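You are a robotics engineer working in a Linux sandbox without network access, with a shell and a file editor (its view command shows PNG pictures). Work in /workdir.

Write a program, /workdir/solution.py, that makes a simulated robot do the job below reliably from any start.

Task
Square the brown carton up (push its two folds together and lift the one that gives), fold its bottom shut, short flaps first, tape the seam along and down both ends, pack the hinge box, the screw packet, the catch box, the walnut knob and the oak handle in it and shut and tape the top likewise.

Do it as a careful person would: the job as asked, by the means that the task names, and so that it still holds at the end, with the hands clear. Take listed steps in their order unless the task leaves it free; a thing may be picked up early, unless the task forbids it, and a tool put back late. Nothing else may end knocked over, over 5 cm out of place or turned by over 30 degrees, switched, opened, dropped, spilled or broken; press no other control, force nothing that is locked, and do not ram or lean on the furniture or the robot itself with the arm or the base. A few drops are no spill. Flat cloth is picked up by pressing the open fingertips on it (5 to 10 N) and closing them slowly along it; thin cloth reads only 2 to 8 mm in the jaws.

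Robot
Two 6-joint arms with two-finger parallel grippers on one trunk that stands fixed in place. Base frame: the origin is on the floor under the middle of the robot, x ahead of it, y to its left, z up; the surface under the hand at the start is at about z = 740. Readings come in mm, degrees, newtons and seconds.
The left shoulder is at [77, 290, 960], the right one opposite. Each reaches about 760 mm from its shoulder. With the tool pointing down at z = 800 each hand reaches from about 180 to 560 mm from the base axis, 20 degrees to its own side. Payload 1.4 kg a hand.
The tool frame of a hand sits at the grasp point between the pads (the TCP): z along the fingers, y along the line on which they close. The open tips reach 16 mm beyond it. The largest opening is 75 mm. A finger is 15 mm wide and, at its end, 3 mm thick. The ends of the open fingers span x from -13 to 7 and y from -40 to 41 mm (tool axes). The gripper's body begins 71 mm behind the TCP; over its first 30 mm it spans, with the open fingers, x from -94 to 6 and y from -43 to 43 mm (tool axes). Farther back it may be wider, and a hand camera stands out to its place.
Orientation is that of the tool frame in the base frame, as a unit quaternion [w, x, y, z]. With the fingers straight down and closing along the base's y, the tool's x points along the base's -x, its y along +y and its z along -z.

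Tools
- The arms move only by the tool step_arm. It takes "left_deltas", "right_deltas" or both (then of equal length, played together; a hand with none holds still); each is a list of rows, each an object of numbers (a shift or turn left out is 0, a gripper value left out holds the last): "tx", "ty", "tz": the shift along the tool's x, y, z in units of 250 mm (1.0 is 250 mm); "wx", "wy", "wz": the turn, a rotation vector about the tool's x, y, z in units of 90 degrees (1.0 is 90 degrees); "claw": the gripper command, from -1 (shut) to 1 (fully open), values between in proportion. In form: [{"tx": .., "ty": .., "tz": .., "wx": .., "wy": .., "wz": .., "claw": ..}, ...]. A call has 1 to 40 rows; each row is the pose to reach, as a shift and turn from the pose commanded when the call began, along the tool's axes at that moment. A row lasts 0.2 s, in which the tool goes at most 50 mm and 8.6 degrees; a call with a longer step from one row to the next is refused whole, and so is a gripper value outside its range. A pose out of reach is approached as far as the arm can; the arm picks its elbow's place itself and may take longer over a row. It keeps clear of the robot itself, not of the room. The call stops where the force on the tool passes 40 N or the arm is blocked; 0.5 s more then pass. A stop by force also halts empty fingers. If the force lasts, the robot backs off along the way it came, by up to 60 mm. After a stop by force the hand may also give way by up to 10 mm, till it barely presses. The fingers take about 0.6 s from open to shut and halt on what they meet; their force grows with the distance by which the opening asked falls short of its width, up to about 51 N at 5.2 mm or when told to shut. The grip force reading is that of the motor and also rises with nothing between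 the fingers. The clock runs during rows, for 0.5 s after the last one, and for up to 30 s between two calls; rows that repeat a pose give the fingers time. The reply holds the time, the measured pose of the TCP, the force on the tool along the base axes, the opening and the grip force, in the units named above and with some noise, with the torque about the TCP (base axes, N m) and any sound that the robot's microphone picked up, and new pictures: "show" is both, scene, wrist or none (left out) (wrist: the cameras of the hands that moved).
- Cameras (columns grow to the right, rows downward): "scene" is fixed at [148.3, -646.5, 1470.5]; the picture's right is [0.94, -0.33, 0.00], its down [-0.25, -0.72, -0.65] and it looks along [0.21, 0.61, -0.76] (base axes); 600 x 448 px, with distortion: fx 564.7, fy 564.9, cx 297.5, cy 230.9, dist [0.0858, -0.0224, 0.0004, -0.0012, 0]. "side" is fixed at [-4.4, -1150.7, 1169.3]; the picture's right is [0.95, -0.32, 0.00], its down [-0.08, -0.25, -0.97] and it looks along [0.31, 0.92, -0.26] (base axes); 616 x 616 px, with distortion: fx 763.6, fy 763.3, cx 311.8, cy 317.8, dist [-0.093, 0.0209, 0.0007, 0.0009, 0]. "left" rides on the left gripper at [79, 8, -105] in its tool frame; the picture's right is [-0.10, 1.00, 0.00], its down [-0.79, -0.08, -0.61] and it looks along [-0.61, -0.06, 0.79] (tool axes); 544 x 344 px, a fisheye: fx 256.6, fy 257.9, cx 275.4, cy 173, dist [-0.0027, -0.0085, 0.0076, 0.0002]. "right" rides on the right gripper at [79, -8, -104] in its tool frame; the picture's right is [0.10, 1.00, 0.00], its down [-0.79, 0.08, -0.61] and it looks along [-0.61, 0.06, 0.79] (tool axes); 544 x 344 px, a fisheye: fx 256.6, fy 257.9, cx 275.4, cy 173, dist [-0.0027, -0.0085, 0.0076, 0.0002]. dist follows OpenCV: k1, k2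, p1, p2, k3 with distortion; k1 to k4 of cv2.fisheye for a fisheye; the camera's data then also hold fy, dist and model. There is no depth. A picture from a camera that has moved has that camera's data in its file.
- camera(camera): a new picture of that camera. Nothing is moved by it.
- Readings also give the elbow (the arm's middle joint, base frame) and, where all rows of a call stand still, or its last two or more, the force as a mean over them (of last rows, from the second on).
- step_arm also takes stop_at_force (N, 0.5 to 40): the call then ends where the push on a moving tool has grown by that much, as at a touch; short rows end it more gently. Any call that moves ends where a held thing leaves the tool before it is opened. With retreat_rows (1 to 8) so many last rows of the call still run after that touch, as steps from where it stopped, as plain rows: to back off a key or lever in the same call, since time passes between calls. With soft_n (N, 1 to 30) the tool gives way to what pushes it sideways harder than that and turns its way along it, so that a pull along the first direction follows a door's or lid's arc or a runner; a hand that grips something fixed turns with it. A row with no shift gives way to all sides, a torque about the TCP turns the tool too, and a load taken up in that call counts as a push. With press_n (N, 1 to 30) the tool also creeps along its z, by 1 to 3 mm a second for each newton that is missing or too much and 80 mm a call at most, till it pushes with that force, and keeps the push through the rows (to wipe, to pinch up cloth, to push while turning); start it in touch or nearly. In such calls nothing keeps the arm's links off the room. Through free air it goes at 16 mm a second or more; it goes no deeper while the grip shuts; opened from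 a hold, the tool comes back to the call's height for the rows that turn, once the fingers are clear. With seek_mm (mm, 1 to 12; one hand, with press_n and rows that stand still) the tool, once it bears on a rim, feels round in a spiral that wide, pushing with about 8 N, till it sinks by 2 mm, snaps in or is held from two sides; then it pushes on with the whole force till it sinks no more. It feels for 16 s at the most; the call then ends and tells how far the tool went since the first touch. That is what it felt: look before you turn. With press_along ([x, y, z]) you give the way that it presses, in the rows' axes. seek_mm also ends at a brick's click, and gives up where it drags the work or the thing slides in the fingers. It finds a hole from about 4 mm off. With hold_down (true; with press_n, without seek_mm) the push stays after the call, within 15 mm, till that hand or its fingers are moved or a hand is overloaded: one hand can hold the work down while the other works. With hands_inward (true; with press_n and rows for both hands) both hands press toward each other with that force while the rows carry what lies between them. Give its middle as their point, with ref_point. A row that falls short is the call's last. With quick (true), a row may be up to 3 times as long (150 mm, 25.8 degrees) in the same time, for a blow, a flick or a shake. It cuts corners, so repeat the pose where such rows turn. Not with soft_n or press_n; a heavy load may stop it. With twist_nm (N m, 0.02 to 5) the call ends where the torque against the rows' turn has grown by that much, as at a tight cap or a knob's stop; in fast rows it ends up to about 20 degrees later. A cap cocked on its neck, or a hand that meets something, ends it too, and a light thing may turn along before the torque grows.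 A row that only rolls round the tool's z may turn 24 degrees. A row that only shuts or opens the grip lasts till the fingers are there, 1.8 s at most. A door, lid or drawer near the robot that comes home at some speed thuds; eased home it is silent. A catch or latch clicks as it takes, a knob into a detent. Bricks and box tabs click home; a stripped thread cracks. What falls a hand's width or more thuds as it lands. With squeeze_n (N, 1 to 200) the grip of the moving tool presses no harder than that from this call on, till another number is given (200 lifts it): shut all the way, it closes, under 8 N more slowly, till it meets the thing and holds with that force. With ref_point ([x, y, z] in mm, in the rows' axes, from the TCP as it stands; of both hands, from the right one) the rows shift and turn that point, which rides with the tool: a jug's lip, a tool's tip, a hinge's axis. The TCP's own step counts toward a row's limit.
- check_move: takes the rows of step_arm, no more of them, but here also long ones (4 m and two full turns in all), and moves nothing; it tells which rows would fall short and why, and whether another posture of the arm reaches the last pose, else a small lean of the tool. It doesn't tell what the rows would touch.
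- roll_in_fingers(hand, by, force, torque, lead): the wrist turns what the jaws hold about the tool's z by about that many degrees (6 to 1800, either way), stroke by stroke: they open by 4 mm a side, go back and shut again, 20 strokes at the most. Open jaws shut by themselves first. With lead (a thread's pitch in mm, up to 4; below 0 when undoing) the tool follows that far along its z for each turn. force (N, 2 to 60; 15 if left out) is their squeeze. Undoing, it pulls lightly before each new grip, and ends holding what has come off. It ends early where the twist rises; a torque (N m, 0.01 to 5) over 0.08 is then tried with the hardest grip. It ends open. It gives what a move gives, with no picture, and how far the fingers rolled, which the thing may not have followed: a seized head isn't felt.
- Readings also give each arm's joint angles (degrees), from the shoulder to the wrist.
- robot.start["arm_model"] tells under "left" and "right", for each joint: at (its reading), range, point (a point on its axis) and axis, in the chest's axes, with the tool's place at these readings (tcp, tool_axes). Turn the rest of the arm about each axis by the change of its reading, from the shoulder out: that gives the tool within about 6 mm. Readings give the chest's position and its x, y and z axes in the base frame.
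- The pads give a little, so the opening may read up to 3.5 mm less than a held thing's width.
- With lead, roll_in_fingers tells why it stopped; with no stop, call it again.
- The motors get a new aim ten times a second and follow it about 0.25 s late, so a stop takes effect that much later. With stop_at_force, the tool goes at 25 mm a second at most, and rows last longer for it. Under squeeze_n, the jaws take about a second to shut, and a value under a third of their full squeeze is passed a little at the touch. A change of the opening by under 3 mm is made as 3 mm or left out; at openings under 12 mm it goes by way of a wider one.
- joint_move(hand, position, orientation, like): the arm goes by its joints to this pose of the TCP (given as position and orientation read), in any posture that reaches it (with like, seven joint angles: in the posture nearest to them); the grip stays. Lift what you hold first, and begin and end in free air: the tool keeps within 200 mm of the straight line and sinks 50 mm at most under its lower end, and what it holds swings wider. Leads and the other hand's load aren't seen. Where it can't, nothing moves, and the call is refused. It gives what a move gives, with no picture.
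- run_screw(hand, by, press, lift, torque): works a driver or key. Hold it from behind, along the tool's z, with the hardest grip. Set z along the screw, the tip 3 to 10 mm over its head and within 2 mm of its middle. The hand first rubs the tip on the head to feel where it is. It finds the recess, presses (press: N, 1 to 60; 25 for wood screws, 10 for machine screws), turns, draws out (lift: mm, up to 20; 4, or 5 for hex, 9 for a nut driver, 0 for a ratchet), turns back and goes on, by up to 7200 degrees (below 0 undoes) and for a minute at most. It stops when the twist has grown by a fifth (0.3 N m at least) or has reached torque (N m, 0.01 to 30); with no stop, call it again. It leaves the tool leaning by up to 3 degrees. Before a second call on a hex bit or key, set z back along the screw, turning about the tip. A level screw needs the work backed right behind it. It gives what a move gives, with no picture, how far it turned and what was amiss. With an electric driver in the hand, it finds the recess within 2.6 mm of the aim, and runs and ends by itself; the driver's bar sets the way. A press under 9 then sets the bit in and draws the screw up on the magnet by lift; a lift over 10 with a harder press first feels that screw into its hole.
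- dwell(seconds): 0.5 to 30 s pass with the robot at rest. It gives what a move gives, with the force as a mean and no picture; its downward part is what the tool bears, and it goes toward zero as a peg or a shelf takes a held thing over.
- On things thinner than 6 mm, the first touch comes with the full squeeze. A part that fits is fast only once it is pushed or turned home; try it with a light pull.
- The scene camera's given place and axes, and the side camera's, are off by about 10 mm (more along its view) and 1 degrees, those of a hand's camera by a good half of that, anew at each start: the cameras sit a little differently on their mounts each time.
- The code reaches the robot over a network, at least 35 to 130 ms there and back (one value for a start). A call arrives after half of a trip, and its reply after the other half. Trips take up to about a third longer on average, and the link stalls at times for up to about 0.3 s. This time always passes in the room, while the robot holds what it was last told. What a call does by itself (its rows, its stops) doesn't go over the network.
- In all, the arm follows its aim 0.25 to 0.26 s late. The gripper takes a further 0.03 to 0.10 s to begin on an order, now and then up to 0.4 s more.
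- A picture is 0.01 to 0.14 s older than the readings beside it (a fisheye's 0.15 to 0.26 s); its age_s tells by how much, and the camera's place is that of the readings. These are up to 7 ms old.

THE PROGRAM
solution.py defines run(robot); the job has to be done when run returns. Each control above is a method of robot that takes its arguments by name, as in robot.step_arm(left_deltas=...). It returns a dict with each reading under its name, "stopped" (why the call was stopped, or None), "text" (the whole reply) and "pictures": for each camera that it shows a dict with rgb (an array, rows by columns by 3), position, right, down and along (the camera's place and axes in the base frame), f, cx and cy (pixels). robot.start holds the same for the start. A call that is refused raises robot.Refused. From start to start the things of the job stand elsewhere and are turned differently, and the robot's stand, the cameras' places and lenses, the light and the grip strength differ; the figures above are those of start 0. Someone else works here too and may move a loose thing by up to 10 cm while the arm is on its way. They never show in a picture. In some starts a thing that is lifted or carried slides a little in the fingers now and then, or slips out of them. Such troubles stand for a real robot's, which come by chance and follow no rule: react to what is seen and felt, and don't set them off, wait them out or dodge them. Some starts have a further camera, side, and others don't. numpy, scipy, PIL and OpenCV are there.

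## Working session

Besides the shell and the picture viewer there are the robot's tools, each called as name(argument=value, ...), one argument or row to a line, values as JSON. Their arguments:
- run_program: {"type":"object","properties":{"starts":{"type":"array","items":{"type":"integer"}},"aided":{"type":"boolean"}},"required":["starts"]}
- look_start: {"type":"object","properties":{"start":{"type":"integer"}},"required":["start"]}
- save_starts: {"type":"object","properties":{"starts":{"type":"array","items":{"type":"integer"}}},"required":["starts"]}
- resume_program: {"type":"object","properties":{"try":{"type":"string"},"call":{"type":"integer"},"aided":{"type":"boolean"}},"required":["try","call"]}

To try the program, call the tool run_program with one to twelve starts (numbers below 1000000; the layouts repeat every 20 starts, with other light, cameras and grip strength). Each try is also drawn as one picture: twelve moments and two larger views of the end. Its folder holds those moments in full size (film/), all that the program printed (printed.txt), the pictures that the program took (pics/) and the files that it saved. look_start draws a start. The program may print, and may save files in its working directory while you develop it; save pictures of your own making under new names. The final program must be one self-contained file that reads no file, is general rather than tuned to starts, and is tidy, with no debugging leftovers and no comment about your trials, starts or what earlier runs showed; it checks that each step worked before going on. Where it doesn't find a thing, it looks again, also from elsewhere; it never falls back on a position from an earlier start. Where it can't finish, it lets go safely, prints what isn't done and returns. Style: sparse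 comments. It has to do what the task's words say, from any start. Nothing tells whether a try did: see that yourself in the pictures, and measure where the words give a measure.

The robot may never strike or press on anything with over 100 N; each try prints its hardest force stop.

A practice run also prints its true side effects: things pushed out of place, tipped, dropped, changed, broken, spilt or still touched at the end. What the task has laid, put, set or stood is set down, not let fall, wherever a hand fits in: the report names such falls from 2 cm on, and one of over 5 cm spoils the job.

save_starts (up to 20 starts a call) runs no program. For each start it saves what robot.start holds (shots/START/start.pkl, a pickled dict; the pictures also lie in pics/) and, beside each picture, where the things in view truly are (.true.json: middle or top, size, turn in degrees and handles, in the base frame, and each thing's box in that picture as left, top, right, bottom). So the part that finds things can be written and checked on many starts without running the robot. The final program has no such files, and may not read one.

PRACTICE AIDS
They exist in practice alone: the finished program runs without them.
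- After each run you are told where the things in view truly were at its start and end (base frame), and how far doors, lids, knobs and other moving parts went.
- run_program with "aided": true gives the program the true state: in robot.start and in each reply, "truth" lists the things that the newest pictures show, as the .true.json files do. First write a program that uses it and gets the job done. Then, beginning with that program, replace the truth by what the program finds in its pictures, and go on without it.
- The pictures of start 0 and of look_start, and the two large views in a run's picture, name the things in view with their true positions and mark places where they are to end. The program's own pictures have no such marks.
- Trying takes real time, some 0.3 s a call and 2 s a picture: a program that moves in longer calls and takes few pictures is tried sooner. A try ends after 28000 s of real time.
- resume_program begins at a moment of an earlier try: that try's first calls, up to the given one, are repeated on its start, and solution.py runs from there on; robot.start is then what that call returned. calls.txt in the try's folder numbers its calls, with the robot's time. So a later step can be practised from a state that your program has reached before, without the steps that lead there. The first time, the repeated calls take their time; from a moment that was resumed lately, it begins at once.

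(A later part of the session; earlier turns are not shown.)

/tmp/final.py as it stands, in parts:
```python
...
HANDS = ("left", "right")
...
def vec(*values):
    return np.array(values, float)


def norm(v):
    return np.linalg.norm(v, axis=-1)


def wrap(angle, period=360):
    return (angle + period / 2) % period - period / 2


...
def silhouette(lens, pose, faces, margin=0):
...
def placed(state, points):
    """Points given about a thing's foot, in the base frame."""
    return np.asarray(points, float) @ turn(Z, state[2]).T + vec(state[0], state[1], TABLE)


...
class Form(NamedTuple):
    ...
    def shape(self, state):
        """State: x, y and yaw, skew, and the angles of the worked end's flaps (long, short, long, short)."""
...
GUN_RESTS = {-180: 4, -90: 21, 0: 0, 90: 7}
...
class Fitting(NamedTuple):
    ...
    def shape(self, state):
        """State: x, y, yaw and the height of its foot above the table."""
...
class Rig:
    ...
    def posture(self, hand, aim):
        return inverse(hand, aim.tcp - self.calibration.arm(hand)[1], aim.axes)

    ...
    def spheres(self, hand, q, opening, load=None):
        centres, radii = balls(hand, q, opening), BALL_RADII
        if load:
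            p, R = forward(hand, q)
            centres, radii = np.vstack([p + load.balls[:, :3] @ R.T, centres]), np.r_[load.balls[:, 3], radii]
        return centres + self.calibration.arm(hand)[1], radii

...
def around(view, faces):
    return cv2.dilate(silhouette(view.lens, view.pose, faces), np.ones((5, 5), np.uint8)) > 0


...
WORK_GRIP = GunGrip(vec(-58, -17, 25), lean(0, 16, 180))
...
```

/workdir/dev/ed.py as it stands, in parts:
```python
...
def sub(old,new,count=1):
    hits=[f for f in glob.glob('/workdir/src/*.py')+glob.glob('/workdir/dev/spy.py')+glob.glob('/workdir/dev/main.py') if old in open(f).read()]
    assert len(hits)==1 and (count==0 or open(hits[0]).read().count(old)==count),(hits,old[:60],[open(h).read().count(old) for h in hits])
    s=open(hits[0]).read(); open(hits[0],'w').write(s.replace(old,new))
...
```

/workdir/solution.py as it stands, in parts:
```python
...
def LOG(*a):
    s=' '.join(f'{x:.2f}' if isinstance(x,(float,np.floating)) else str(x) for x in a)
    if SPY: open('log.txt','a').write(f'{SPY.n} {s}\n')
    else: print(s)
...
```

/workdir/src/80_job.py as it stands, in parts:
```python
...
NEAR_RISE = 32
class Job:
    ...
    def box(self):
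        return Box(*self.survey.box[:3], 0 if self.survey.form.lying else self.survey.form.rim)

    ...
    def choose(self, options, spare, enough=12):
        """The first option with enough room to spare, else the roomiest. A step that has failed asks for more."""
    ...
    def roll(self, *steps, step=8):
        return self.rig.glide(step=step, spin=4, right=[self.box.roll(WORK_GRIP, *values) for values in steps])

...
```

View /workdir/v/m.png

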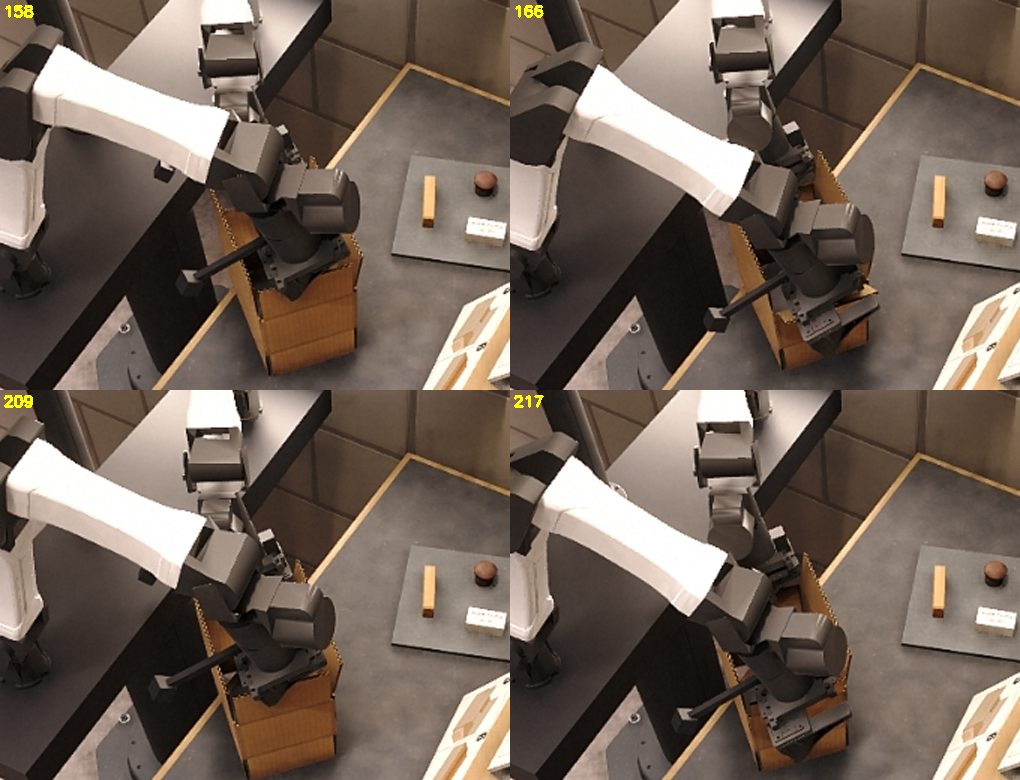

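```bash
cd /workdir && cp /tmp/80_keep.py src/80_job.py && diff -r dev/src_124 src; sed -n 422,750p src/80_job.py
```

```text
diff -r dev/src_124/80_job.py src/80_job.py
391,393c391,393
<         first = [hand for hand in first if rig.force[hand][2] < 12]
<         second = [hand for hand in HANDS if hand not in first]
<         move(second, (0, 30, 75), ready)
---
>         astride = [hand for hand in first if rig.force[hand][2] > 12]
>         move(astride, (38, 78), (-38, 78, 20))
>         first = [hand for hand in first if hand not in astride]
395,396c395,397
<         move(first, (39, -36, 45), (26, -36, 32), closest, rest=3, squeeze=squeeze)
<         move(second, *stroke, (39, -36, 45), (26, -36, 32), closest, step=10, rest=3, squeeze=squeeze)
---
>         crease = (39, -36, 45), (26, -36, 32), closest
>         move(first, *crease, rest=3, squeeze=squeeze)
>         move([hand for hand in HANDS if hand not in first], ready, *stroke, *crease, step=10, rest=3, squeeze=squeeze)

    # ------------------------------------------------------------ the tape gun

    def take_gun(self, grip):
        rig, survey = self.rig, self.survey
        for _ in range(4):
            before = survey.gun
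            rig.travel(right=grip.aim(before, 90, 60))
            state, agreement, _ = match_gun([rig.look("right")], before, 24, before[3:])
            if agreement < 0.5:
                survey.find_gun()
            else:
                survey.note_gun(state)
                if norm(state[:2] - before[:2]) < 12:
                    break
        rig.glide(step=15, right=[grip.aim(survey.gun, up, 60) for up in (50, 0)])
        held = rig.grip("right", 0, 200)
        LOG("gun held", rig.opening["right"], rig.force["right"])
        if not 17 < held < abs(grip.axes[:, 1]) @ (0, 22, 32) + 5:
            raise Failed("the gun's handle is not between the fingers")
        if self.gun_home is None:
            self.gun_home = survey.gun
        rig.load["right"], self.gun_grip = grip.load, grip
        del rig.room["gun"]

    def lay_gun(self, state):
        rig, grip = self.rig, self.gun_grip
        for up in (17, 12, 8, 4, 1):
            rig.glide(step=8, right=grip.aim(state, up))
            if rig.force["right"][2] > 6:
                break
        LOG("gun laid", up, rig.force["right"])
        rig.load["right"] = None
        rig.glide(right=grip.aim(state, up))
        rig.grip("right", 60)
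        rig.glide(step=20, right=grip.aim(state, 90, 60))
        self.survey.note_gun(state)

    def shift_gun(self, goal):
        """Lay the gun at a goal, or as far toward it as one grip allows."""
        rig, survey = self.rig, self.survey

        def way(shares):
            change = np.r_[shares[0] * (goal[:2] - survey.gun[:2]), shares[1] * wrap(goal[2] - survey.gun[2]), 0]
            return np.linspace(survey.gun, survey.gun + change, 5)

        def spare(option):
            states, grip = way(option[0]), option[1]
            return min(self.spare({"right": [grip.aim(state, up, 60) for state in states[::4] for up in (0, 90)]}, "gun"),
                       self.spare({"right": [grip.aim(state, 30) for state in states[2:]]}, "gun", load=grip.load),
                       rig.ease("right", grip.aim(survey.gun, 0, 30), rig.room["gun"][1:]) + 8)

        options = itertools.product(((1, 1), (1, 0.5), (0.5, 0.5)), [grip.from_above(survey.gun) for grip in SHIFTING_GRIPS])
        (shares, grip), room = self.choose(options, lambda option: min(spare(option), 99 if min(option[0]) == 1 else 1))
        LOG("shift", goal, room, shares, grip.axes[:, 2])
        if room < 0:
            self.swing_gun()
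        else:
            self.take_gun(grip)
            states = way(shares)
            rig.glide(step=8, right=[grip.aim(state, 30) for state in states])
            self.lay_gun(states[-1])

    def swing_gun(self):
        """Turn a gun that cannot be gripped as it lies, till its handle points toward the arm."""
        rig, gun = self.rig, self.survey.gun
        wanted = wrap(azimuth(placed(gun, 0 * Z) - SHOULDER["right"]) - gun[2])
        angles = np.sign(wanted) * vec(np.clip(abs(wanted) - 10, 25, 70), 30, -70, -30)

        def spare(option):
            poses = swinging_poses(gun, *option)
            return min(self.spare({"right": poses[:2]}), self.spare({"right": poses[2:]}, "gun", also=rig.room["gun"][1:2]))

        options = itertools.product(angles, (-100, -70), (20, 32, 44, 8, 56), (0, -25, 25), (0, -80, 80))
        option, room = self.choose(options, spare, 4)
        LOG("swing", vec(*option), room)
        first, *rest = swinging_poses(gun, *option)
        rig.travel(right=first)
        rig.glide(step=7, right=rest)
        self.survey.note_gun(gun + (0, 0, option[0], 0))
        self.survey.find_gun()

    def gun_place(self, gun, poses):
        """The nearest way for the gun to rest in which the hand has room for its poses on it."""
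        solids = self.rig.obstacles("table", "gun")

        def spare(state):
            return min(self.spare({"right": poses(state)}, "gun"),
                       *((distances(on_gun([*state[:3], roll], GUN_BALLS[:, :3]), solids) - GUN_BALLS[:, 3]).min() - 20
                         for roll in {0, state[3]}))

        origins = [gun] if self.gun_home is None else [gun, np.r_[self.gun_home[:2], gun[2:]]]
        states = [origin + change for origin in origins
                  for change in itertools.product(range(-90, 61, 30), (0, -25, 25, -60, -100), range(-180, 180, 5), [0])]
        goal, room = self.choose(sorted(states, key=lambda state: norm((state - gun) * (0.5, 0.5, 1, 1))), spare, 18)
        return gun if spare(gun) > min(4, room - 8) else goal

    def right_gun(self):
        """Roll a gun that has fallen the wrong way up by a quarter turn toward its plate."""
        rig, survey = self.rig, self.survey
        self.take_gun(ROLLING_GRIP.from_above(survey.gun))
        _, *rolling, back, up = rolling_poses(survey.gun)
        rig.load["right"] = None
        rig.glide(step=6, right=rolling)
        rig.grip("right", back.opening)
        rig.glide(right=[back, up])
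        survey.find_gun()

    def hold_flaps_down(self):
        rig, box, angle = self.rig, self.box, min(self.survey.box[4::2])
        span = np.clip(2 * FLAP * (1 - heading(angle)[0][1]) + 24, 50, 75)
        steps = [(50, 0, span), (28, 4, 50), (15, 10, 44)] if angle < 70 else [(4, 0)]
        self.approach(left=box.straddle(80, 0, span))
        rig.glide(step=8, left=[*(box.straddle(*step) for step in (*steps, (5, 17))), box.straddle(5, 20, push=2.5)])
        if abs(box.local(rig.where("left").point)[2] - 4) > 14:
            raise Failed("the flaps do not lie flat under the fingers")

    def roll(self, *steps, step=8):
        return self.rig.glide(step=step, spin=4, right=[self.box.roll(WORK_GRIP, *values) for values in steps])

    def roller(self):
        return self.box.local(self.rig.where("right", WORK_GRIP.local(ROLLER)).point)

    def start_tape(self):
        """Stick the tape's end on the far wall and roll it up over the edge."""
        self.rig.travel(right=self.box.roll(WORK_GRIP, 150, -20, 90, across=-30))
        for push in (-6, -8, -10):
            self.roll((130, -46, 90), step=15)
            self.roll((110, -46, 90, push))
            TAPE(self, "press")
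            if self.roller()[0] < 92:
                raise Failed("the carton gave way to the gun")
            if "rip" in self.roll((110, -30, 90, push), (110, -5, 88, push + 2)):
                break
        else:
            raise Failed("the tape's end did not stick")
        for up in range(10, 40, 6):
            TAPE(self, "wall")
            self.roll((107, up, 84, -2.5))
            if self.roller()[0] < 99 and self.roller()[2] > 9:
                break
        self.roll((92, max(up, 18), 80, -2, 1), (80, 17, 77, -2, 7), (55, 17, 74, -2, 12))
        TAPE(self, "top")
        if self.roller()[0] > 72 or abs(self.roller()[2] - 15) > 9:
            raise Failed("the gun's roller did not come up onto the seam")

    def run_tape(self):
        """Roll along the seam and over the near edge, the left hand changing its hold while the gun stands."""
        rig, box = self.rig, self.box
        rig.glide(step=20, left=[box.straddle(3, along=-36), box.straddle(30, along=-45, across=20),
                                 box.hold(-30, 60, 35, swing=35), box.hold(0, 48, 25)])
        rig.glide(step=8, left=box.hold(0, 48, 4, 14))
        steer = 0
        for along in (25, -6, -37, -68):
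            steer -= 0.7 * self.roller()[1]
            self.roll((along, 15, 60 + along / 4, -2, 10, steer), step=10)
            LOG("seam", self.roller(), steer)
        TAPE(self, "passed")
        rig.glide(step=10, left=[box.hold(0, 48, 25), box.hold(45, 8, 25), box.hold(45, 8, 4, 14),
                                 box.hold(45, 8, 4, 18, push=-2.5)])
        self.roll((-95, 12, 38, -2, 6, steer / 2), step=6)
        for along in range(-104, -150, -5):
            self.roll((along, 5, 35, 0, 2), step=6)
            if self.roller()[2] < 6:
                break

    def finish_tape(self):
        """Roll down the near wall, then tilt the gun till its blade cuts."""
        box = self.box
        self.roll((-108, -2, 34, 1, 2), (-108, -8, NEAR_RISE, 4, 2), (-108, -12, NEAR_RISE, 7, 2),
                  (-108, -41, NEAR_RISE, 7, 2), step=6)
        TAPE(self, "down")
        for rise in (60, 66, 72, 77):
            if "snap" in self.roll((-108, -42, rise, 6, 2)):
                break
        self.survey.box[4:], self.freshly_taped = 90, True
        self.roll((-140, -42, 55))
        self.rig.glide(step=25, left=[box.hold(45, 25, 30), box.hold(-10, 150, 80, swing=25)])
        self.roll((-130, 50, 60), (60, 50, 70, 0, 0, -80), step=25)

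    def low_way(self, gun):
        """Level poses just over the table, from where the gun lies to where it can be stood up by the box."""
        def way(spot):
            yaw, x, y = spot
            goal = x, y, gun[2] + wrap(self.box.yaw + yaw - gun[2]), 0
            return [WORK_GRIP.aim(state, 46) for state in np.linspace(gun, goal, 9)]

        spots = itertools.product((195, 170, 150, 130), (335, 310), range(-400, -561, -20))
        spot, room = self.choose(spots, lambda spot: self.spare({"right": way(spot)[1:]}, "gun", load=WORK_GRIP.load), 15)
        LOG("low way", spot, room)
        return way(spot) if room > 5 else way(spot)[:1]

    def tape(self):
        rig = self.rig
        self.take_gun(WORK_GRIP)
        rig.glide(right=self.low_way(self.survey.gun))
        self.hold_flaps_down()
        self.start_tape()
        self.run_tape()
        self.finish_tape()
        place = self.gun_place(self.gun_home, taking_poses)
        way = self.low_way(place)
        rig.travel(right=way[-1])
        rig.glide(right=way[::-1])
        self.lay_gun(place)

    def smooth_end(self):
        """Wipe a loose end of tape down the near wall while the other hand backs the box."""
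        box, stance = self.box, (60, 0)
        self.approach(left=box.end("left", stance, 0, 60, 10), right=box.end("right", stance, -10, 10, 45))
        self.rig.glide(step=8, right=[box.end("right", stance, -10, -25, gap) for gap in (20, 0)])
        strokes = (15, 6, 0), (-8, 6, 0), (-10, 0, 3), (-55, 0, 3), (-55, 0, 0), (-30, 40, 0)
        self.rig.glide(step=6, left=[box.end("left", stance, 0, *stroke) for stroke in strokes],
                       right=[box.end("right", stance, -10, -25, gap * (gap > 10), force) for _, gap, force in strokes])

    def check_tape(self):
        survey = self.survey
        survey.find_box()
        seam, near_end = survey.tape_seen(self.box)
        if seam and not near_end:
            self.smooth_end()
            survey.find_box()
            seam, near_end = survey.tape_seen(self.box)
        if seam and near_end and min(survey.box[4:]) > 55:
            self.taped.add(survey.form)
            survey.box[4:] = 90
        self.freshly_taped = False

    # ------------------------------------------------------------ packing

    def grasp_of(self, fitting, state):
        """The fingertips' aim, how far the jaws have to be turned off the fitting's sides, and the room to spare."""
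        width, (yaws, height, beyond) = fitting.size[1], fitting.holds(state[2])
        az = azimuth(placed(state, 0 * Z) - SHOULDER["left"])

        def aim(option):
            yaw, tilt, sway, askew = option
            point = placed(state, (max(state[3], 0) + height) * Z)
            point -= (not askew) * fitting.lead * heading(yaw)[0]
            return Aim(point, turn(heading(yaw + askew)[0], sway) @ lean(yaw + askew, tilt),
                       min(width + 26 - abs(sway) / 4 + abs(askew), 75)).backed(-beyond)

        def spare(option):
            path = {"left": [aim(option), aim(option).backed(45).moved(25 * Z)]}
            reach = self.spare(path, "board", *(other.name for other in FITTINGS))
            return reach - 50 if reach < 8 else min(reach, self.spare(path, fitting.name, "board") + 5)

        options = sorted(itertools.product(yaws, range(-12, 61, 8), range(-18, 19, 6), range(-28, 29, 14)), key=lambda option:
                         abs(vec(wrap(option[0] - az), option[1] - fitting.tilt, *option[2:])) @ (0.05, 1, 3, 10))
        option, room = self.choose(options, spare, 8)
        LOG("grasp", fitting.name, vec(*option), room)
        return aim(option), option[3], room

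    def find_next(self):
        """A fitting that fell from over the open box and is nowhere round it lies inside."""
        fitting = self.unpacked[0]
        self.survey.park("right")
        if found := self.survey.find_again(fitting):
            self.unpacked[0] = found
        elif (abs(self.box.local(self.survey.last_seen[fitting.name])[:2]) < (HALF_LENGTH + 30, HALF_WIDTH + 30)).all():
            self.unpacked.pop(0)

    def pick(self, fitting):
        """Take a fitting up and give its corners in tool axes. One that is held askew is only turned where it lies."""
        rig, survey, (_, width, height) = self.rig, self.survey, fitting.size
        state = survey.fittings.pop(fitting)
        rig.travel(left=self.grasp_of(fitting, state)[0].backed(45).moved(25 * Z)._replace(opening=75))
        state = survey.confirm_fitting(fitting, state)
        grasp, askew, _ = self.grasp_of(fitting, state)
        rig.glide(left=[grasp.backed(35), grasp])
        held = rig.grip("left", 0, 15)
        LOG("held", held, rig.force["left"])
        if not 10 < held < max(width, height) + 8 + abs(askew):
            raise Failed(f"the {fitting.name} is not between the fingers")
        if askew:
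            az = azimuth(grasp.point - SHOULDER["left"])
            angle = wrap(az + 90 - azimuth(grasp.axes[:, 1]))
            turned = grasp._replace(axes=turn(Z, angle) @ grasp.axes, opening=0).moved(-12 * heading(az)[0])
            rig.glide(left=[grasp._replace(opening=0).moved(6 * Z), turned.moved(6 * Z), turned])
            rig.release("left", grasp.opening)
            rig.glide(left=rig.last["left"].backed(45).moved(25 * Z))
            return None
        del rig.room[fitting.name]
        corners = (fitting.shape(state).reshape(-1, 3) - grasp.tcp) @ grasp.axes
        cover = np.array([[x * (fitting.size[0] - width) / 2, 0, 15, width / 2 + 8] for x in (-1, 0, 1)])
        rig.load["left"], self.taken_at = Load(held, 1, 15 * Z, cover), grasp._replace(opening=0)
        rig.glide(step=20, left=self.taken_at.backed(30).moved(50 * Z))
        return corners

    def pack(self):
        """Pack the next fitting that has room round it for the fingers."""
        rig, box, seen = self.rig, self.box, self.survey.fittings
        fitting = self.choose(filter(seen.__contains__, self.unpacked), lambda it: self.grasp_of(it, seen[it])[2], 4)[0]
        self.unpacked.sort(key=fitting.__ne__)

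        def inside(*place):
            aims = {sway: box.inside(*place, sway, fitting.tilt) for sway in range(max(fitting.along // 4, -12), 45)}
            return aims[max(aims, key=lambda sway: min(rig.ease("left", aims[sway], rig.room["body"]), 20) - sway / 3)]

        self.survey.park("right")
        if (corners := self.pick(fitting)) is None:
            return
        slot = vec(fitting.along, fitting.across, 8 - box.rim)
        place = slot + 20 * Z
        for _ in range(2):
            aim = inside(*place)
            spots = box.local(aim.point + corners @ aim.axes.T)
            place += slot - (spots[:, 0].mean(), slot[1], spots[:, 2].min())
        way = [inside(-15, -13, 112), inside(0.3 * place[0] - 5, 0.5 * place[1] - 6, 45),
               aim.moved(box.at(*place) - aim.point + 40 * Z)]
        self.approach(left=way[0])
        try:
            rig.glide(step=15, left=way[1:])
            for down in (16, 24, 30, 35, 40):
                rig.glide(step=5, left=way[2].moved(-down * Z))
                LOG("lower", down, box.local(rig.where("left", 0 * Z).point) - place, rig.force["left"])
                if rig.force["left"][2] > 6:
                    break
            rig.release("left", rig.opening["left"] + 10)
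        except Slipped:
            pass
        finally:
            rig.glide(step=20, left=[aim._replace(opening=rig.asked["left"]) for aim in way[::-1]])
        self.unpacked.remove(fitting)
        self.taken_at = None
        self.survey.find_box()
        if norm(self.box.local(box.at(0, 0, 0))) > 30:
            self.unpacked.insert(0, fitting)
            self.survey.last_seen[fitting.name] = placed(self.box, 0 * Z)
```

```bash
cd /workdir && diff /tmp/80_keep.py src/80_job.py && python3 dev/final.py && awk 'length>125{print FILENAME": "FNR": "length}' solution.py; grep -n "#" solution.py | grep -v "# ---" | cut -c1-170; grep -n "open(\|pickle\|truth\|print(" solution.py | cut -c1-140; sed -n 1,20p solution.py
```

```text
unused in turns {'self'}
unused in workplace {'room'}
unused in drag {'room'}
unused in lying_place {'room'}
unused in swing_gun {'room'}
unused globals set()
2230 lines, longest 132
solution.py: 834: 129
solution.py: 1105: 132
solution.py: 1179: 131
solution.py: 1207: 126
solution.py: 1470: 127
solution.py: 1650: 127
solution.py: 2048: 126
2206:                print(f"Trying to {name}: {failure}.")
2225:        print(f"Stopped: {failure}. Not done: {', '.join(job.left_to_do())}.")
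2229:        print("The carton is packed and taped.")
"""Square a flat carton up, tape its bottom, pack five fittings and tape its top (mm, degrees, N)."""
import collections
import contextlib
import functools
import itertools
import re
from typing import NamedTuple

import cv2
import numpy as np
from scipy.spatial.transform import Rotation

X, Y, Z = np.eye(3)
HANDS = ("left", "right")
TABLE = 740
CORNERS = np.array(list(itertools.product((0, 1), repeat=3)), float)
CUBE_FACES = np.array([[0, 1, 3, 2], [4, 5, 7, 6], [0, 1, 5, 4], [2, 3, 7, 6], [0, 2, 6, 4], [1, 3, 7, 5]])


class Failed(Exception):
```

```bash
cd /workdir && for n in 834 1105 1179 1207 1470 1650 2048; do sed -n "${n}p" solution.py; done; grep -n -B1 -A2 "room = self.choose" src/80_job.py | grep -A2 -B1 "box, room\|hold), room\|option, room = self.choose(options, spare, 4)\|goal, room" | cut -c1-170; sed -n 342,354p src/80_job.py
```

```text
        (a, a_radii), (b, b_radii) = (self.spheres(hand, self.posture(hand, aim), aim.opening) for hand, aim in zip(HANDS, aims))
                values = np.concatenate([cue[silhouette(view.lens, view.pose, form.shape(raised)) > around(view, form.shape(state))]
        first, rolls = (placed(self.flat, 65 * X) + 350 * right, [0]) if self.gun is None else (placed(self.gun, 0 * Z), GUN_RESTS)
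            self.fittings = {fitting: state for fitting, state in self.fittings.items() if norm(state[:2] - target[:2]) < 220}
        gun = [box.roll(WORK_GRIP, *step) for step in ((130, -45, 90), (-116, 5, 35), (-108, -46, NEAR_RISE), (-108, -46, 62))]
        return folds, [*((angle, min(410 / angle, 18), -6, 0, 130, 0, 24) for angle in np.linspace(start, 86, 9)), (86, 5, -3)]
        options = sorted(itertools.product(yaws, range(-12, 61, 8), range(-18, 19, 6), range(-28, 29, 14)), key=lambda option:
72-        spots = [Box(x, y, yaw, form.rim) for x in range(370, 460, 20) for y in range(-180, -10, 20) for yaw in (-44, -48)]
73:        box, room = self.choose(spots, self.room_to_work, np.inf)
74-        LOG("workplace", box, room)
75-        return box
--
96-
97:        (hand, *hold), room = self.choose(itertools.product(HANDS, flaps, (0, 180), (15, 35)), spare, 25)
98-        LOG("drag", hand, *hold, room)
99-        self.survey.park(HANDS[hand == "left"])
--
350-        spots = [Box(x, -110 - shift, -88 - shift / 15, 0) for shift in range(0, 120, 30) for x in range(420, 350, -10)]
351:        box, room = self.choose(spots, spare, 30)
352-        LOG("lying", box, room)
353-        return box
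--
--
475:        (shares, grip), room = self.choose(options, lambda option: min(spare(option), 99 if min(option[0]) == 1 else 1))
476-        LOG("shift", goal, room, shares, grip.axes[:, 2])
477-        if room < 0:
--
495-        options = itertools.product(angles, (-100, -70), (20, 32, 44, 8, 56), (0, -25, 25), (0, -80, 80))
496:        option, room = self.choose(options, spare, 4)
497-        LOG("swing", vec(*option), room)
498-        first, *rest = swinging_poses(gun, *option)
--
515-                  for change in itertools.product(range(-90, 61, 30), (0, -25, 25, -60, -100), range(-180, 180, 5), [0])]
516:        goal, room = self.choose(sorted(states, key=lambda state: norm((state - gun) * (0.5, 0.5, 1, 1))), spare, 18)
517-        return gun if spare(gun) > min(4, room - 8) else goal
518-
    def lying_place(self):
        """Where the lying box clears the placard and the fittings, and its flap is easy to pinch."""
        def spare(box):
            outline = rim_of(placed(box, block(-95, 95, -114, self.survey.form.rim - WALL / 2, 0, 0)), 5)
            return min(self.spare({"left": [box.pinch(0, -102, 132, 45, 35, 60).backed(50)]}, "carton"),
                       distances(outline, self.rig.room["placard"]).min(),
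                       distances(outline, self.rig.room["board"]).min() + 25)

        spots = [Box(x, -110 - shift, -88 - shift / 15, 0) for shift in range(0, 120, 30) for x in range(420, 350, -10)]
        box, room = self.choose(spots, spare, 30)
        LOG("lying", box, room)
        return box
```

```bash
cd /workdir && cat src/60_survey.py
```

```text
# ---------------------------------------------------------------- finding things

def around(view, faces):
    return cv2.dilate(silhouette(view.lens, view.pose, faces), np.ones((5, 5), np.uint8)) > 0


def cues_of(views, kind, ignoring=()):
    cues = [view.cue(kind) for view in views]
    for view, cue in zip(views, cues):
        for faces in ignoring:
            cue[around(view, faces)] = np.nan
    return cues


def refine(shape, state, spread, views, cues):
    state = search(shape, state, views, cues, 12, 3, range(-9, 10, 3), 8)[0]
    return fit(shape, state, spread, views, cues, (6, 4, 3, 3))


def find_wall(views, carton, placard, nearest=520):
    """A point of the wall along the table's left end and the table's direction, from the light strip round its top."""
    grid = np.stack(np.meshgrid(np.arange(0, 1000, 4.0), np.arange(-800, 800, 4.0), [TABLE]), -1)[:, :, 0]
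    cues = cues_of(views, "card", [flat_shape(carton), placard_shape(placard)])
    layers = np.array([sample(cue, project(view.lens, view.pose, grid), np.nan) for view, cue in zip(views, cues)])
    seen = np.isfinite(layers)
    ridges = [cv2.morphologyEx(np.nan_to_num(layer, nan=1), cv2.MORPH_TOPHAT, np.ones((7, 7))) for layer in layers]
    ridge = (ridges * seen).sum(axis=0) / np.maximum(seen.sum(axis=0), 2)
    middle = placed(carton, 65 * X)
    spots, weights = grid[ridge > 0.05] - middle, np.minimum(ridge[ridge > 0.05], 0.25)

    def strongest(direction, least, most):
        votes, bins = np.histogram(spots @ direction, np.arange(least - 20, most, 4), weights=weights)
        votes = np.convolve(votes, [-1, -1, -1, 0, 2, 2, 2, 0, -1, -1, -1], "valid")
        return votes.max(), bins[votes.argmax() + 5] + 7

    yaw = max(placard[2] + np.arange(-11, 11, 0.5), key=lambda yaw: strongest(-heading(yaw)[1], 90, 450)[0]
              + strongest(-heading(yaw)[0], nearest, 850)[0])
    votes, distance = strongest(-heading(yaw)[0], nearest, 850)
    return np.r_[(middle - heading(yaw)[0] * (distance if votes > 35 else nearest))[:2], yaw]


def share_on(masks, views, points):
    """The share of the points that fall on a mask in at least one view."""
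    return np.max([sample(np.float32(mask), project(view.lens, view.pose, points))
                   for view, mask in zip(views, masks)], axis=0).mean()


def match_gun(views, near, span, rolls):
    """The gun's likeliest state, how much of its blue outline agrees, and whether enough is seen to be sure."""
    blue, orange, matches = cues_of(views, "blue"), cues_of(views, "orange"), [(0, None, 0, False)]
    bluish = [cv2.dilate(np.uint8(cue > 0.4), np.ones((9, 9), np.uint8)) for cue in blue]
    for roll in rolls:
        for turns in np.array_split(range(0, 360, 8), 2 if roll else 3):
            state, contrast = search(gun_shape, np.r_[near[:2], 0, roll], views, blue, span, 8, turns)
            if contrast < 0.35:
                continue
            state[:3], agreement = refine(lambda place: gun_shape([*place, roll]), state[:3], (20, 20, 10), views, blue)
            tape = search(roll_shape, state, views, orange, 6, 6)[1]
            spine = on_gun(state, np.linspace((-140, -17, 29), (40, -17, 29), 7))
            seen = (2 * share_on(bluish, views, spine[:4]) + share_on([view.clear for view in views], views, spine[4:])) / 3
            sure = seen > 0.9 and (agreement > max(0.5, 0.9 - tape) and tape > 0.2 or agreement > 0.8 and roll == 0)
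            matches.append(((agreement + tape) * seen, state, agreement, sure))
    LOG("gun", *[f"{a.round()} {b:.2f} {_:.2f} {c}" for _, a, b, c in sorted(matches[1:], key=lambda m: -m[0])[:2]], WHERE("blue tape gun"))
    return max(matches, key=lambda match: match[0])[1:]


class Survey:
    """Finds the things on the table and keeps the rig's obstacles up to date."""

    def __init__(self, rig):
        self.rig = rig
        self.camera = {hand: rig.look(hand, rig.robot.start["pictures"][hand]).place for hand in HANDS}
        self.flat = self.placard = self.wall = self.gun = self.form = self.box = self.lost = self.doubted = None
        self.fittings, self.last_seen = {}, {}

    @property
    def carton(self):
        return self.form.shape(self.box) if self.form else flat_shape(self.flat)

    def outlooks(self, hand, target, ranges, ahead, room=25):
        """Postures from which the hand's camera looks down on a target, `ahead` mm beyond the fingertips."""
        rig, found, camera = self.rig, [], self.camera[hand]
        solids, other, az = rig.obstacles(), rig.other_arm(hand), azimuth(target - SHOULDER[hand])
        sight = (vec(ahead, 0, TIP) - camera) / norm(vec(ahead, 0, TIP) - camera)
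        for distance, swing, tilt, roll in itertools.product(ranges, range(-100, 101, 25), (-30, -15, 0, 15, 35, 55),
                                                             (-90, -45, 0, 45, 90)):
            R = lean(az + swing, tilt, roll)
            q = rig.posture(hand, Aim(target, R, 75, at=camera + distance * sight))
            if (R @ sight)[2] < -0.5 and joint_margin(q) > 9 and rig.clearance(hand, q, 75, solids, other=other) > room:
                found.append((q, R @ sight))
        return found

    def visit(self, hand, q):
        self.rig.travel(**{hand: self.rig.aim_at(hand, q, 75)})
        return self.rig.look(hand)

    def overlook(self, hand, target, count=1, ranges=(300, 380), way=-Z):
        """Pictures of a target from a near outlook along a way, then from others with a different line of sight."""
        options, views, sights = self.outlooks(hand, target, ranges, 40), [], []
        for _ in range(count if options else 0):
            here = self.rig.joints[hand]
            q, sight = min(options, key=lambda option: norm((option[0] - here) * vec(1, 1, 1, 0.7, 0.7, 0.5))
                           - 400 * option[1] @ way - 300 * min([0.45] + [norm(option[1] - old) for old in sights]))
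            sights.append(sight)
            views.append(self.visit(hand, q))
        return views

    def park(self, hand):
        q = vec(-10, -8, 108, 70, 0, 0) if hand == "left" else vec(-60, -8, 108, 70, 0, 0)
        self.rig.travel(**{hand: self.rig.aim_at(hand, q, 75)})

    def calibrate(self):
        """Find the flat carton, and from its outline in many postures the errors of the arms and cameras."""
        rig = self.rig
        rig.calibration.values[:] = 0
        views = [rig.look(name) for name in ("scene", "right", "left")]
        cues = cues_of(views, "card")
        guess, contrast = search(flat_shape, (380, -120, -90), views[:2], cues[:2], 300, 20, range(-90, 90, 8))
        if contrast < 0.3:
            raise Failed("the flat carton was not found")
        starts = [search(flat_shape, guess, [view], [cue], 70, 7, range(-12, 13, 3), 8)[0]
                  for view, cue in zip(views, cues)]
        self.flat = fit(flat_shape, guess, (50, 50, 20), views, cues, (12, 12, 10, 8, 6, 4, 3), 24, starts, True)[0]
        self.map_room(views)
        for hand, idle in (HANDS, HANDS[::-1]):
            self.park(idle)
            views += [rig.look(idle), rig.look("scene")]
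            middle = placed(self.flat, 65 * X)
            visited = [views[0].joints[hand]]
            for ahead, count in ((0, 3), (45, 5)):
                options = [q for q, _ in self.outlooks(hand, middle, (260, 340), ahead, 45)]
                tour = []
                for _ in range(count):
                    tour.append(max(options, key=lambda q: min(norm((q - old) * vec(2, 1, 1, 1, 1, 0.6))
                                                               for old in visited + tour)))
                visited += tour
                views += [self.visit(hand, q) for q in sorted(tour, key=lambda q: q[5] if ahead else -q[5])]
            rig.calibration.mount[hand] = find_mount([view for view in views if view.name == hand])
        for view in views:
            view.mask_robot()
        self.flat, agreement = fit(flat_shape, self.flat, (50, 50, 20), views, cues_of(views, "card"),
                                   (24, 20, 16, 12, 9, 6, 4, 3, 3), 24, calibrate=True)
        LOG("calibrated", self.flat, agreement, rig.calibration.values[[3, 4, 5, 15, 16, 17]], TRUE())
        rig.last = dict.fromkeys(HANDS)
        if agreement < 0.72:
            raise Failed("the pictures of the flat carton do not agree")
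        self.map_room(views)

    def map_room(self, views):
        cues = cues_of(views, "white", [self.carton])
        guess = np.r_[placed(self.flat, vec(65, 230, 0))[:2], self.flat[2]]
        placard = search(placard_shape, guess, views[:7], cues[:7], 210, 14, range(-40, 41, 4), 10)[0]
        self.placard = fit(placard_shape, placard, (20, 20, 5), views, cues, count=24)[0]
        self.wall = find_wall(views, self.flat, self.placard)
        LOG("room", self.placard, self.wall)
        self.rig.room.update(placard=[solid(self.placard, -212, 212, 0, 150, -20, 284, -20)],
                             wall=[solid(self.wall, -500, 0, -900, 900, 0, 900),
                                   solid([*self.placard[:2], self.wall[2]], -900, 900, 200, 600, 0, 900)],
                             carton=[bounds(self.flat, self.carton)])

    def card_cues(self, views):
        """The carton's colour where the bare table lies behind it."""
        others = [fitting.shape(state) for fitting, state in self.fittings.items()]
        if "gun" in self.rig.room:
            others.append(on_gun(self.gun, np.vstack([drum(30, 12, 56, 0, 58), block(30, 154, -63, 0, 0, 58)])))
        cues = cues_of(views, "card", [placard_shape(self.placard), *others])
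        left_end = (placed(self.wall, 25 * X) - placed(self.placard, 0 * Z)) @ heading(self.wall[2])[0]
        top = np.array([[[x, y, 0], [x + 100, y, 0], [x + 100, y + 100, 0], [x, y + 100, 0]]
                        for x in left_end + np.arange(0, 1100, 100) for y in range(-490, 100, 100)])
        for view, cue in zip(views, cues):
            cue[silhouette(view.lens, view.pose, placed([*self.placard[:2], self.wall[2]], top)) == 0] = np.nan
        return cues

    def all_views(self, target, count=1):
        views = [view for hand in HANDS[::-1] for view in self.overlook(hand, target, count, (330, 400))]
        return views + [self.rig.look("scene")]

    def find_flat(self, views=None):
        for count in (1, 2):
            views = views or self.all_views(placed(self.flat, 65 * X), count)
            cues = self.card_cues(views)
            state = search(flat_shape, self.flat, views, cues, 130, 10, range(-40, 41, 4), 8)[0]
            state, agreement = refine(flat_shape, state, (20, 20, 10), views, cues)
            LOG("flat", state, agreement, TRUE())
            if agreement > 0.65:
                self.flat, self.form = state, None
                self.rig.room["carton"] = [bounds(state, self.carton)]
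                return state
            views = None
        raise Failed("the flat carton was not found")

    def expect(self, form, state, margin=25):
        self.form, self.box = form, np.array(state, float)
        self.rig.room["carton"] = [bounds(self.box, self.carton, margin)]

    def match_box(self, form, guess, views, turns=32, span=130):
        """A flap taken to be folded is raised again where card is seen in its place."""
        cues = self.card_cues(views)

        def fitted(state, reaches):
            return fit(form.shape, state, np.r_[20, 20, 10, 8, np.where(state[4:] < 80, 12, 0.1)], views, cues, reaches, 16)

        state = search(form.shape, guess, views, cues, span, 10, range(-turns, turns + 1, 4), 6)[0]
        state = fitted(state, (16, 14, 12, 9, 6, 4))[0]
        for angle, flap in itertools.product((0, 25, 50), range(4, 8)):
            if state[flap] > angle + 20 and (flap % 2 == 0 or min(state[4::2]) < 33):
                raised = np.where(np.arange(8) == flap, angle, state)
                values = np.concatenate([cue[silhouette(view.lens, view.pose, form.shape(raised)) > around(view, form.shape(state))]
                                         for view, cue in zip(views, cues)])
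                if (values > 0.5).sum() > 2 * (values < 0.5).sum() + 60:
                    state = raised
        return fitted(state, (9, 6, 4, 3, 3))

    def identify(self):
        """Which of the ways in question the carton rests in, after a mishap. None stands for flat."""
        guesses = [(form, guess) for form, guess in self.lost.items() if form]
        if SLEEVE in self.lost and INVERTED not in self.lost:
            guesses += [(SLEEVE, np.r_[self.lost[SLEEVE][:3], skew, np.zeros(4)]) for skew in range(-75, 0, 17)]
        views = guesses and self.all_views(placed(np.mean([guess for _, guess in guesses], axis=0), 90 * Z), 2)
        matches = [(None, None, 0.55)]
        for span in (130, 280):
            matches += [(form, *self.match_box(form, guess, views, 88, span)) for form, guess in guesses]
            form, state, agreement = max(matches, key=lambda match: match[2])
            if agreement > 0.7:
                break
        LOG("identify", *[(*form, state.round(), round(float(agreement), 2)) for form, state, agreement in matches[1:]], BOX(), TRUE())
        if form and state[3] > -84:
            self.expect(form, state, 4)
        elif form or None in self.lost:
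            self.find_flat()
        else:
            raise Failed("the carton was not found")
        self.lost = None

    def confirm_carton(self):
        """With the hands about to touch it: is it still where it was seen?"""
        shape, state = (self.form.shape, self.box) if self.form else (flat_shape, self.flat)
        views = [self.rig.look(name) for name in (*HANDS, "scene")]
        cues = self.card_cues(views)
        here, anywhere = (search(shape, state, views, cues, span, 10, range(-turns, turns + 1, 6))[1]
                          for span, turns in ((10, 6), (110, 30)))
        LOG("still there", here, anywhere)
        if anywhere > max(here + 0.08, 0.2):
            raise Failed("the carton has been moved")

    def tape_seen(self, box):
        """Whether a strip warmer than the card covers the seam and, if in sight, the far end; and the near end."""
        stations = vec(-126, -111, -75, -38, 0, 38, 75, 115)
        along, across = np.meshgrid(stations, (-12, 12, -44, 44), indexing="ij")
        spots = placed(box, np.stack([np.clip(along, -96, 96), across, box.rim - np.maximum(abs(along) - 96, 0)], -1))
        normals = np.where(abs(stations[:, None]) > 96, np.sign(stations[:, None]) * box.way(1, 0, 0), Z)
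        warmer = np.full(len(stations), np.nan)
        for count in (1, 2):
            for hand, side in SIDE.items():
                for view in self.overlook(hand, box.at(-95 * side, 0, -20), count, (220, 280), box.way(side, 0, -0.45)):
                    warmth = np.where(view.clear, cv2.blur(view.tones[..., 0] - view.tones[..., 2], (3, 3)), np.nan)
                    values = sample(warmth, project(view.lens, view.pose, spots), np.nan)
                    sights = view.pose[0] - spots[:, 0]
                    facing = (sights * normals).sum(axis=1) > 0.3 * norm(sights)
                    step = values[:, :2].min(axis=1) - np.fmin(values[:, 2], values[:, 3])
                    warmer = np.fmax(warmer, np.where(facing, step, np.nan))
            LOG("tape", 100 * warmer)
            taped = warmer > 0.12
            seen = taped[2:-1].sum() >= 4 and (taped[-1] or np.isnan(warmer[-1])), taped[:2].all()
            if all(seen):
                break
        return seen

    def find_box(self, form=None, guess=None):
        """Look at the squared carton from above with all cameras."""
        if form:
            self.expect(form, guess)
        views = []
        for count in (1, 2):
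            views += self.all_views(placed(self.box, 90 * Z), count)
            state, agreement = self.match_box(self.form, self.box, views)
            LOG("box", state, agreement, BOX(), TRUE())
            if agreement > 0.68 - 0.07 * count:
                self.expect(self.form, state, 4)
                return
        raise Failed("the carton does not rest as it should")

    def find_gun(self):
        """Look for the tape gun to the right of the carton, or where it lay before, whichever way up."""
        right, back = heading(self.wall[2])
        first, rolls = (placed(self.flat, 65 * X) + 350 * right, [0]) if self.gun is None else (placed(self.gun, 0 * Z), GUN_RESTS)
        for shift in (0 * Z, 150 * back, -120 * back, 150 * right, -200 * right, 130 * (back - right), 150 * (back + right)):
            target = first + shift
            for count in (1, 2, 2, 3):
                state, agreement, sure = match_gun(self.overlook("right", target, count), target, 200, rolls)
                if count > 1 and sure:
                    self.note_gun(state)
                    return
                if agreement < 0.35:
                    break
                target = placed(state, -60 * X)
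        raise Failed("the tape gun was not found")

    def note_gun(self, state):
        self.gun, self.rig.room["gun"] = state, gun_solids(state)

    def find_fittings(self):
        """Look for all the fittings; they lie together to the left of the carton."""
        right, back = heading(self.wall[2])
        target = placed(self.flat, 65 * X) + 70 * back
        target += right * ((placed(self.wall, 240 * X) - target) @ right)
        for shift in (0 * Z, -50 * back, 110 * back, 130 * right):
            views = self.overlook("left", target + shift, 1, (360, 440))
            for fitting in sorted(FITTINGS, key=lambda fitting: fitting.cue == "orange"):
                if fitting not in self.fittings:
                    self.match_fitting([fitting], views, target, 260, 0.75)
            if self.fittings:
                target = placed(np.median(list(self.fittings.values()), axis=0), 0 * Z)
            self.fittings = {fitting: state for fitting, state in self.fittings.items() if norm(state[:2] - target[:2]) < 220}
            if len(self.fittings) == len(FITTINGS):
                break
        self.last_seen = {fitting.name: target for fitting in FITTINGS}
        self.rig.room["board"] = [solid(state, -62, 62, -62, 62, 0, 8) for state in self.fittings.values()]

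    def find_again(self, fitting):
        """Look round where a fitting was last, then straight at it; gives it as it now rests, or None."""
        for spot in self.last_seen[fitting.name] + 90 * np.array([0 * Z, Y, X, -X, -Y]):
            found = self.match_fitting(fitting.rests, self.overlook("left", spot, 2), spot, 180, 0.65)
            if found and norm(self.fittings[found][:2] - spot[:2]) > 50:
                spot = placed(self.fittings.pop(found), 0 * Z)
                found = self.match_fitting(fitting.rests, self.overlook("left", spot, 2), spot, 50, 0.65)
            if found:
                self.last_seen[fitting.name] = spot
                return found
        return None

    def confirm_fitting(self, fitting, expected):
        """Its place as seen from just above, in the hand's shadow, unless a second search has found it where it was."""
        views = [self.rig.look("left")]
        views[0].even_out(expected[:2] - 130, expected[:2] + 130)
        cues = [cv2.morphologyEx(views[0].cue(fitting.cue, shaded=True), cv2.MORPH_CLOSE, np.ones((5, 5)))]
        state, contrast = search(fitting.shape, expected, views, cues, 18, 3, range(-12, 13, 4))
        state, agreement = refine(fitting.shape, state, (10, 10, 10, 2), views, cues)
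        LOG("close", state, contrast, agreement, WHERE(fitting.name))
        if contrast < 0.3 or agreement < 0.7:
            state, before, self.doubted = expected, self.doubted, expected
            if before is None or norm(before[:2] - expected[:2]) > 12:
                raise Failed(f"the {fitting.name} is not under the hand")
        self.last_seen[fitting.name] = placed(state, 0 * Z)
        return state

    def match_fitting(self, rests, views, near, span, least):
        """Note and give the way of resting that suits the pictures best, if enough of its outline agrees."""
        known = [other.shape(state) for other, state in self.fittings.items()
                 if {other.cue, rests[0].cue} == {"orange", "oak"}]
        matches = [(0, None, None)]
        for fitting in rests:
            cues = cues_of(views, fitting.cue, [self.carton, placard_shape(self.placard), *known])
            for _ in range(3):
                state, contrast = search(fitting.shape, np.r_[near[:2], 0, 7], views, cues, span, 6, fitting.turns)
                if contrast < 0.35:
                    break
                state, agreement = refine(fitting.shape, state, (10, 10, 10, 2 * len(views)), views, cues)
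                LOG(fitting.name, state, contrast, agreement, WHERE(fitting.name))
                matches.append(((agreement + contrast / 2) * (agreement > least), fitting, state))
                if agreement > 0.75:
                    break
                for view, cue in zip(views, cues):
                    cue[around(view, fitting.shape(state))] = np.nan
        _, fitting, state = max(matches, key=lambda match: match[0])
        if fitting:
            self.fittings[fitting], self.rig.room[fitting.name] = state, [bounds(state, fitting.shape(state))]
        return fitting
```

```bash
cd /workdir && cat > /tmp/e.py <<'E'
from ed import *
sub("""        box, room = self.choose(spots, self.room_to_work, np.inf)
        LOG("workplace", box, room)
        return box
""","""        return self.choose(spots, self.room_to_work, np.inf)[0]
""")
sub("""        (hand, *hold), room = self.choose(itertools.product(HANDS, flaps, (0, 180), (15, 35)), spare, 25)
        LOG("drag", hand, *hold, room)
""","""        hand, *hold = self.choose(itertools.product(HANDS, flaps, (0, 180), (15, 35)), spare, 25)[0]
        LOG("drag", hand, *hold)
""")
sub("""        box, room = self.choose(spots, spare, 30)
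        LOG("lying", box, room)
        return box
""","""        return self.choose(spots, spare, 30)[0]
""")
sub("""        option, room = self.choose(options, spare, 4)
        LOG("swing", vec(*option), room)
""","""        option = self.choose(options, spare, 4)[0]
        LOG("swing", vec(*option))
""")
sub("""        (a, a_radii), (b, b_radii) = (self.spheres(hand, self.posture(hand, aim), aim.opening) for hand, aim in zip(HANDS, aims))
""","""        (a, a_radii), (b, b_radii) = (self.spheres(hand, self.posture(hand, aim), aim.opening)
                                      for hand, aim in zip(HANDS, aims))
""")
sub("""                values = np.concatenate([cue[silhouette(view.lens, view.pose, form.shape(raised)) > around(view, form.shape(state))]
                                         for view, cue in zip(views, cues)])
""","""                values = np.concatenate([cue[silhouette(view.lens, view.pose, form.shape(raised))
                                             > around(view, form.shape(state))] for view, cue in zip(views, cues)])
""")
sub("""        first, rolls = (placed(self.flat, 65 * X) + 350 * right, [0]) if self.gun is None else (placed(self.gun, 0 * Z), GUN_RESTS)
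""","""        if self.gun is None:
            first, rolls = placed(self.flat, 65 * X) + 350 * right, [0]
        else:
            first, rolls = placed(self.gun, 0 * Z), GUN_RESTS
""")
sub("""            self.fittings = {fitting: state for fitting, state in self.fittings.items() if norm(state[:2] - target[:2]) < 220}
""","""            self.fittings = {fitting: state for fitting, state in self.fittings.items()
                             if norm(state[:2] - target[:2]) < 220}
""")
sub("""        gun = [box.roll(WORK_GRIP, *step) for step in ((130, -45, 90), (-116, 5, 35), (-108, -46, NEAR_RISE), (-108, -46, 62))]
""","""        gun = [box.roll(WORK_GRIP, *step)
               for step in ((130, -45, 90), (-116, 5, 35), (-108, -46, NEAR_RISE), (-108, -46, 62))]
""")
sub("""        return folds, [*((angle, min(410 / angle, 18), -6, 0, 130, 0, 24) for angle in np.linspace(start, 86, 9)), (86, 5, -3)]
""","""        steps = [(angle, min(410 / angle, 18), -6, 0, 130, 0, 24) for angle in np.linspace(start, 86, 9)]
        return folds, [*steps, (86, 5, -3)]
""")
sub("""        options = sorted(itertools.product(yaws, range(-12, 61, 8), range(-18, 19, 6), range(-28, 29, 14)), key=lambda option:
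                         abs(vec(wrap(option[0] - az), option[1] - fitting.tilt, *option[2:])) @ (0.05, 1, 3, 10))
        option, room = self.choose(options, spare, 8)
""","""        def awkwardness(option):
            return abs(vec(wrap(option[0] - az), option[1] - fitting.tilt, *option[2:])) @ (0.05, 1, 3, 10)

        options = itertools.product(yaws, range(-12, 61, 8), range(-18, 19, 6), range(-28, 29, 14))
        option, room = self.choose(sorted(options, key=awkwardness), spare, 8)
""")
E
grep -q awkwardness src/80_job.py || dev/py /tmp/e.py; K="none" PYTHONUNBUFFERED=1 timeout 300 dev/py dev/dry.py 0 7 8 19 2>&1 | cut -c1-160 | tail; python3 dev/final.py && python3 -m py_compile solution.py && rm -rf dev/src_129 && cp -r src dev/src_129 && cp solution.py dev/final_129.py
```

```text
0 10 s 284 3547 | 
7 12 s 288 3660 | 
8 9 s 268 3510 | askew oak handle
19 8 s 286 3571 | 
unused in turns {'self'}
unused globals set()
2237 lines, longest 125
```

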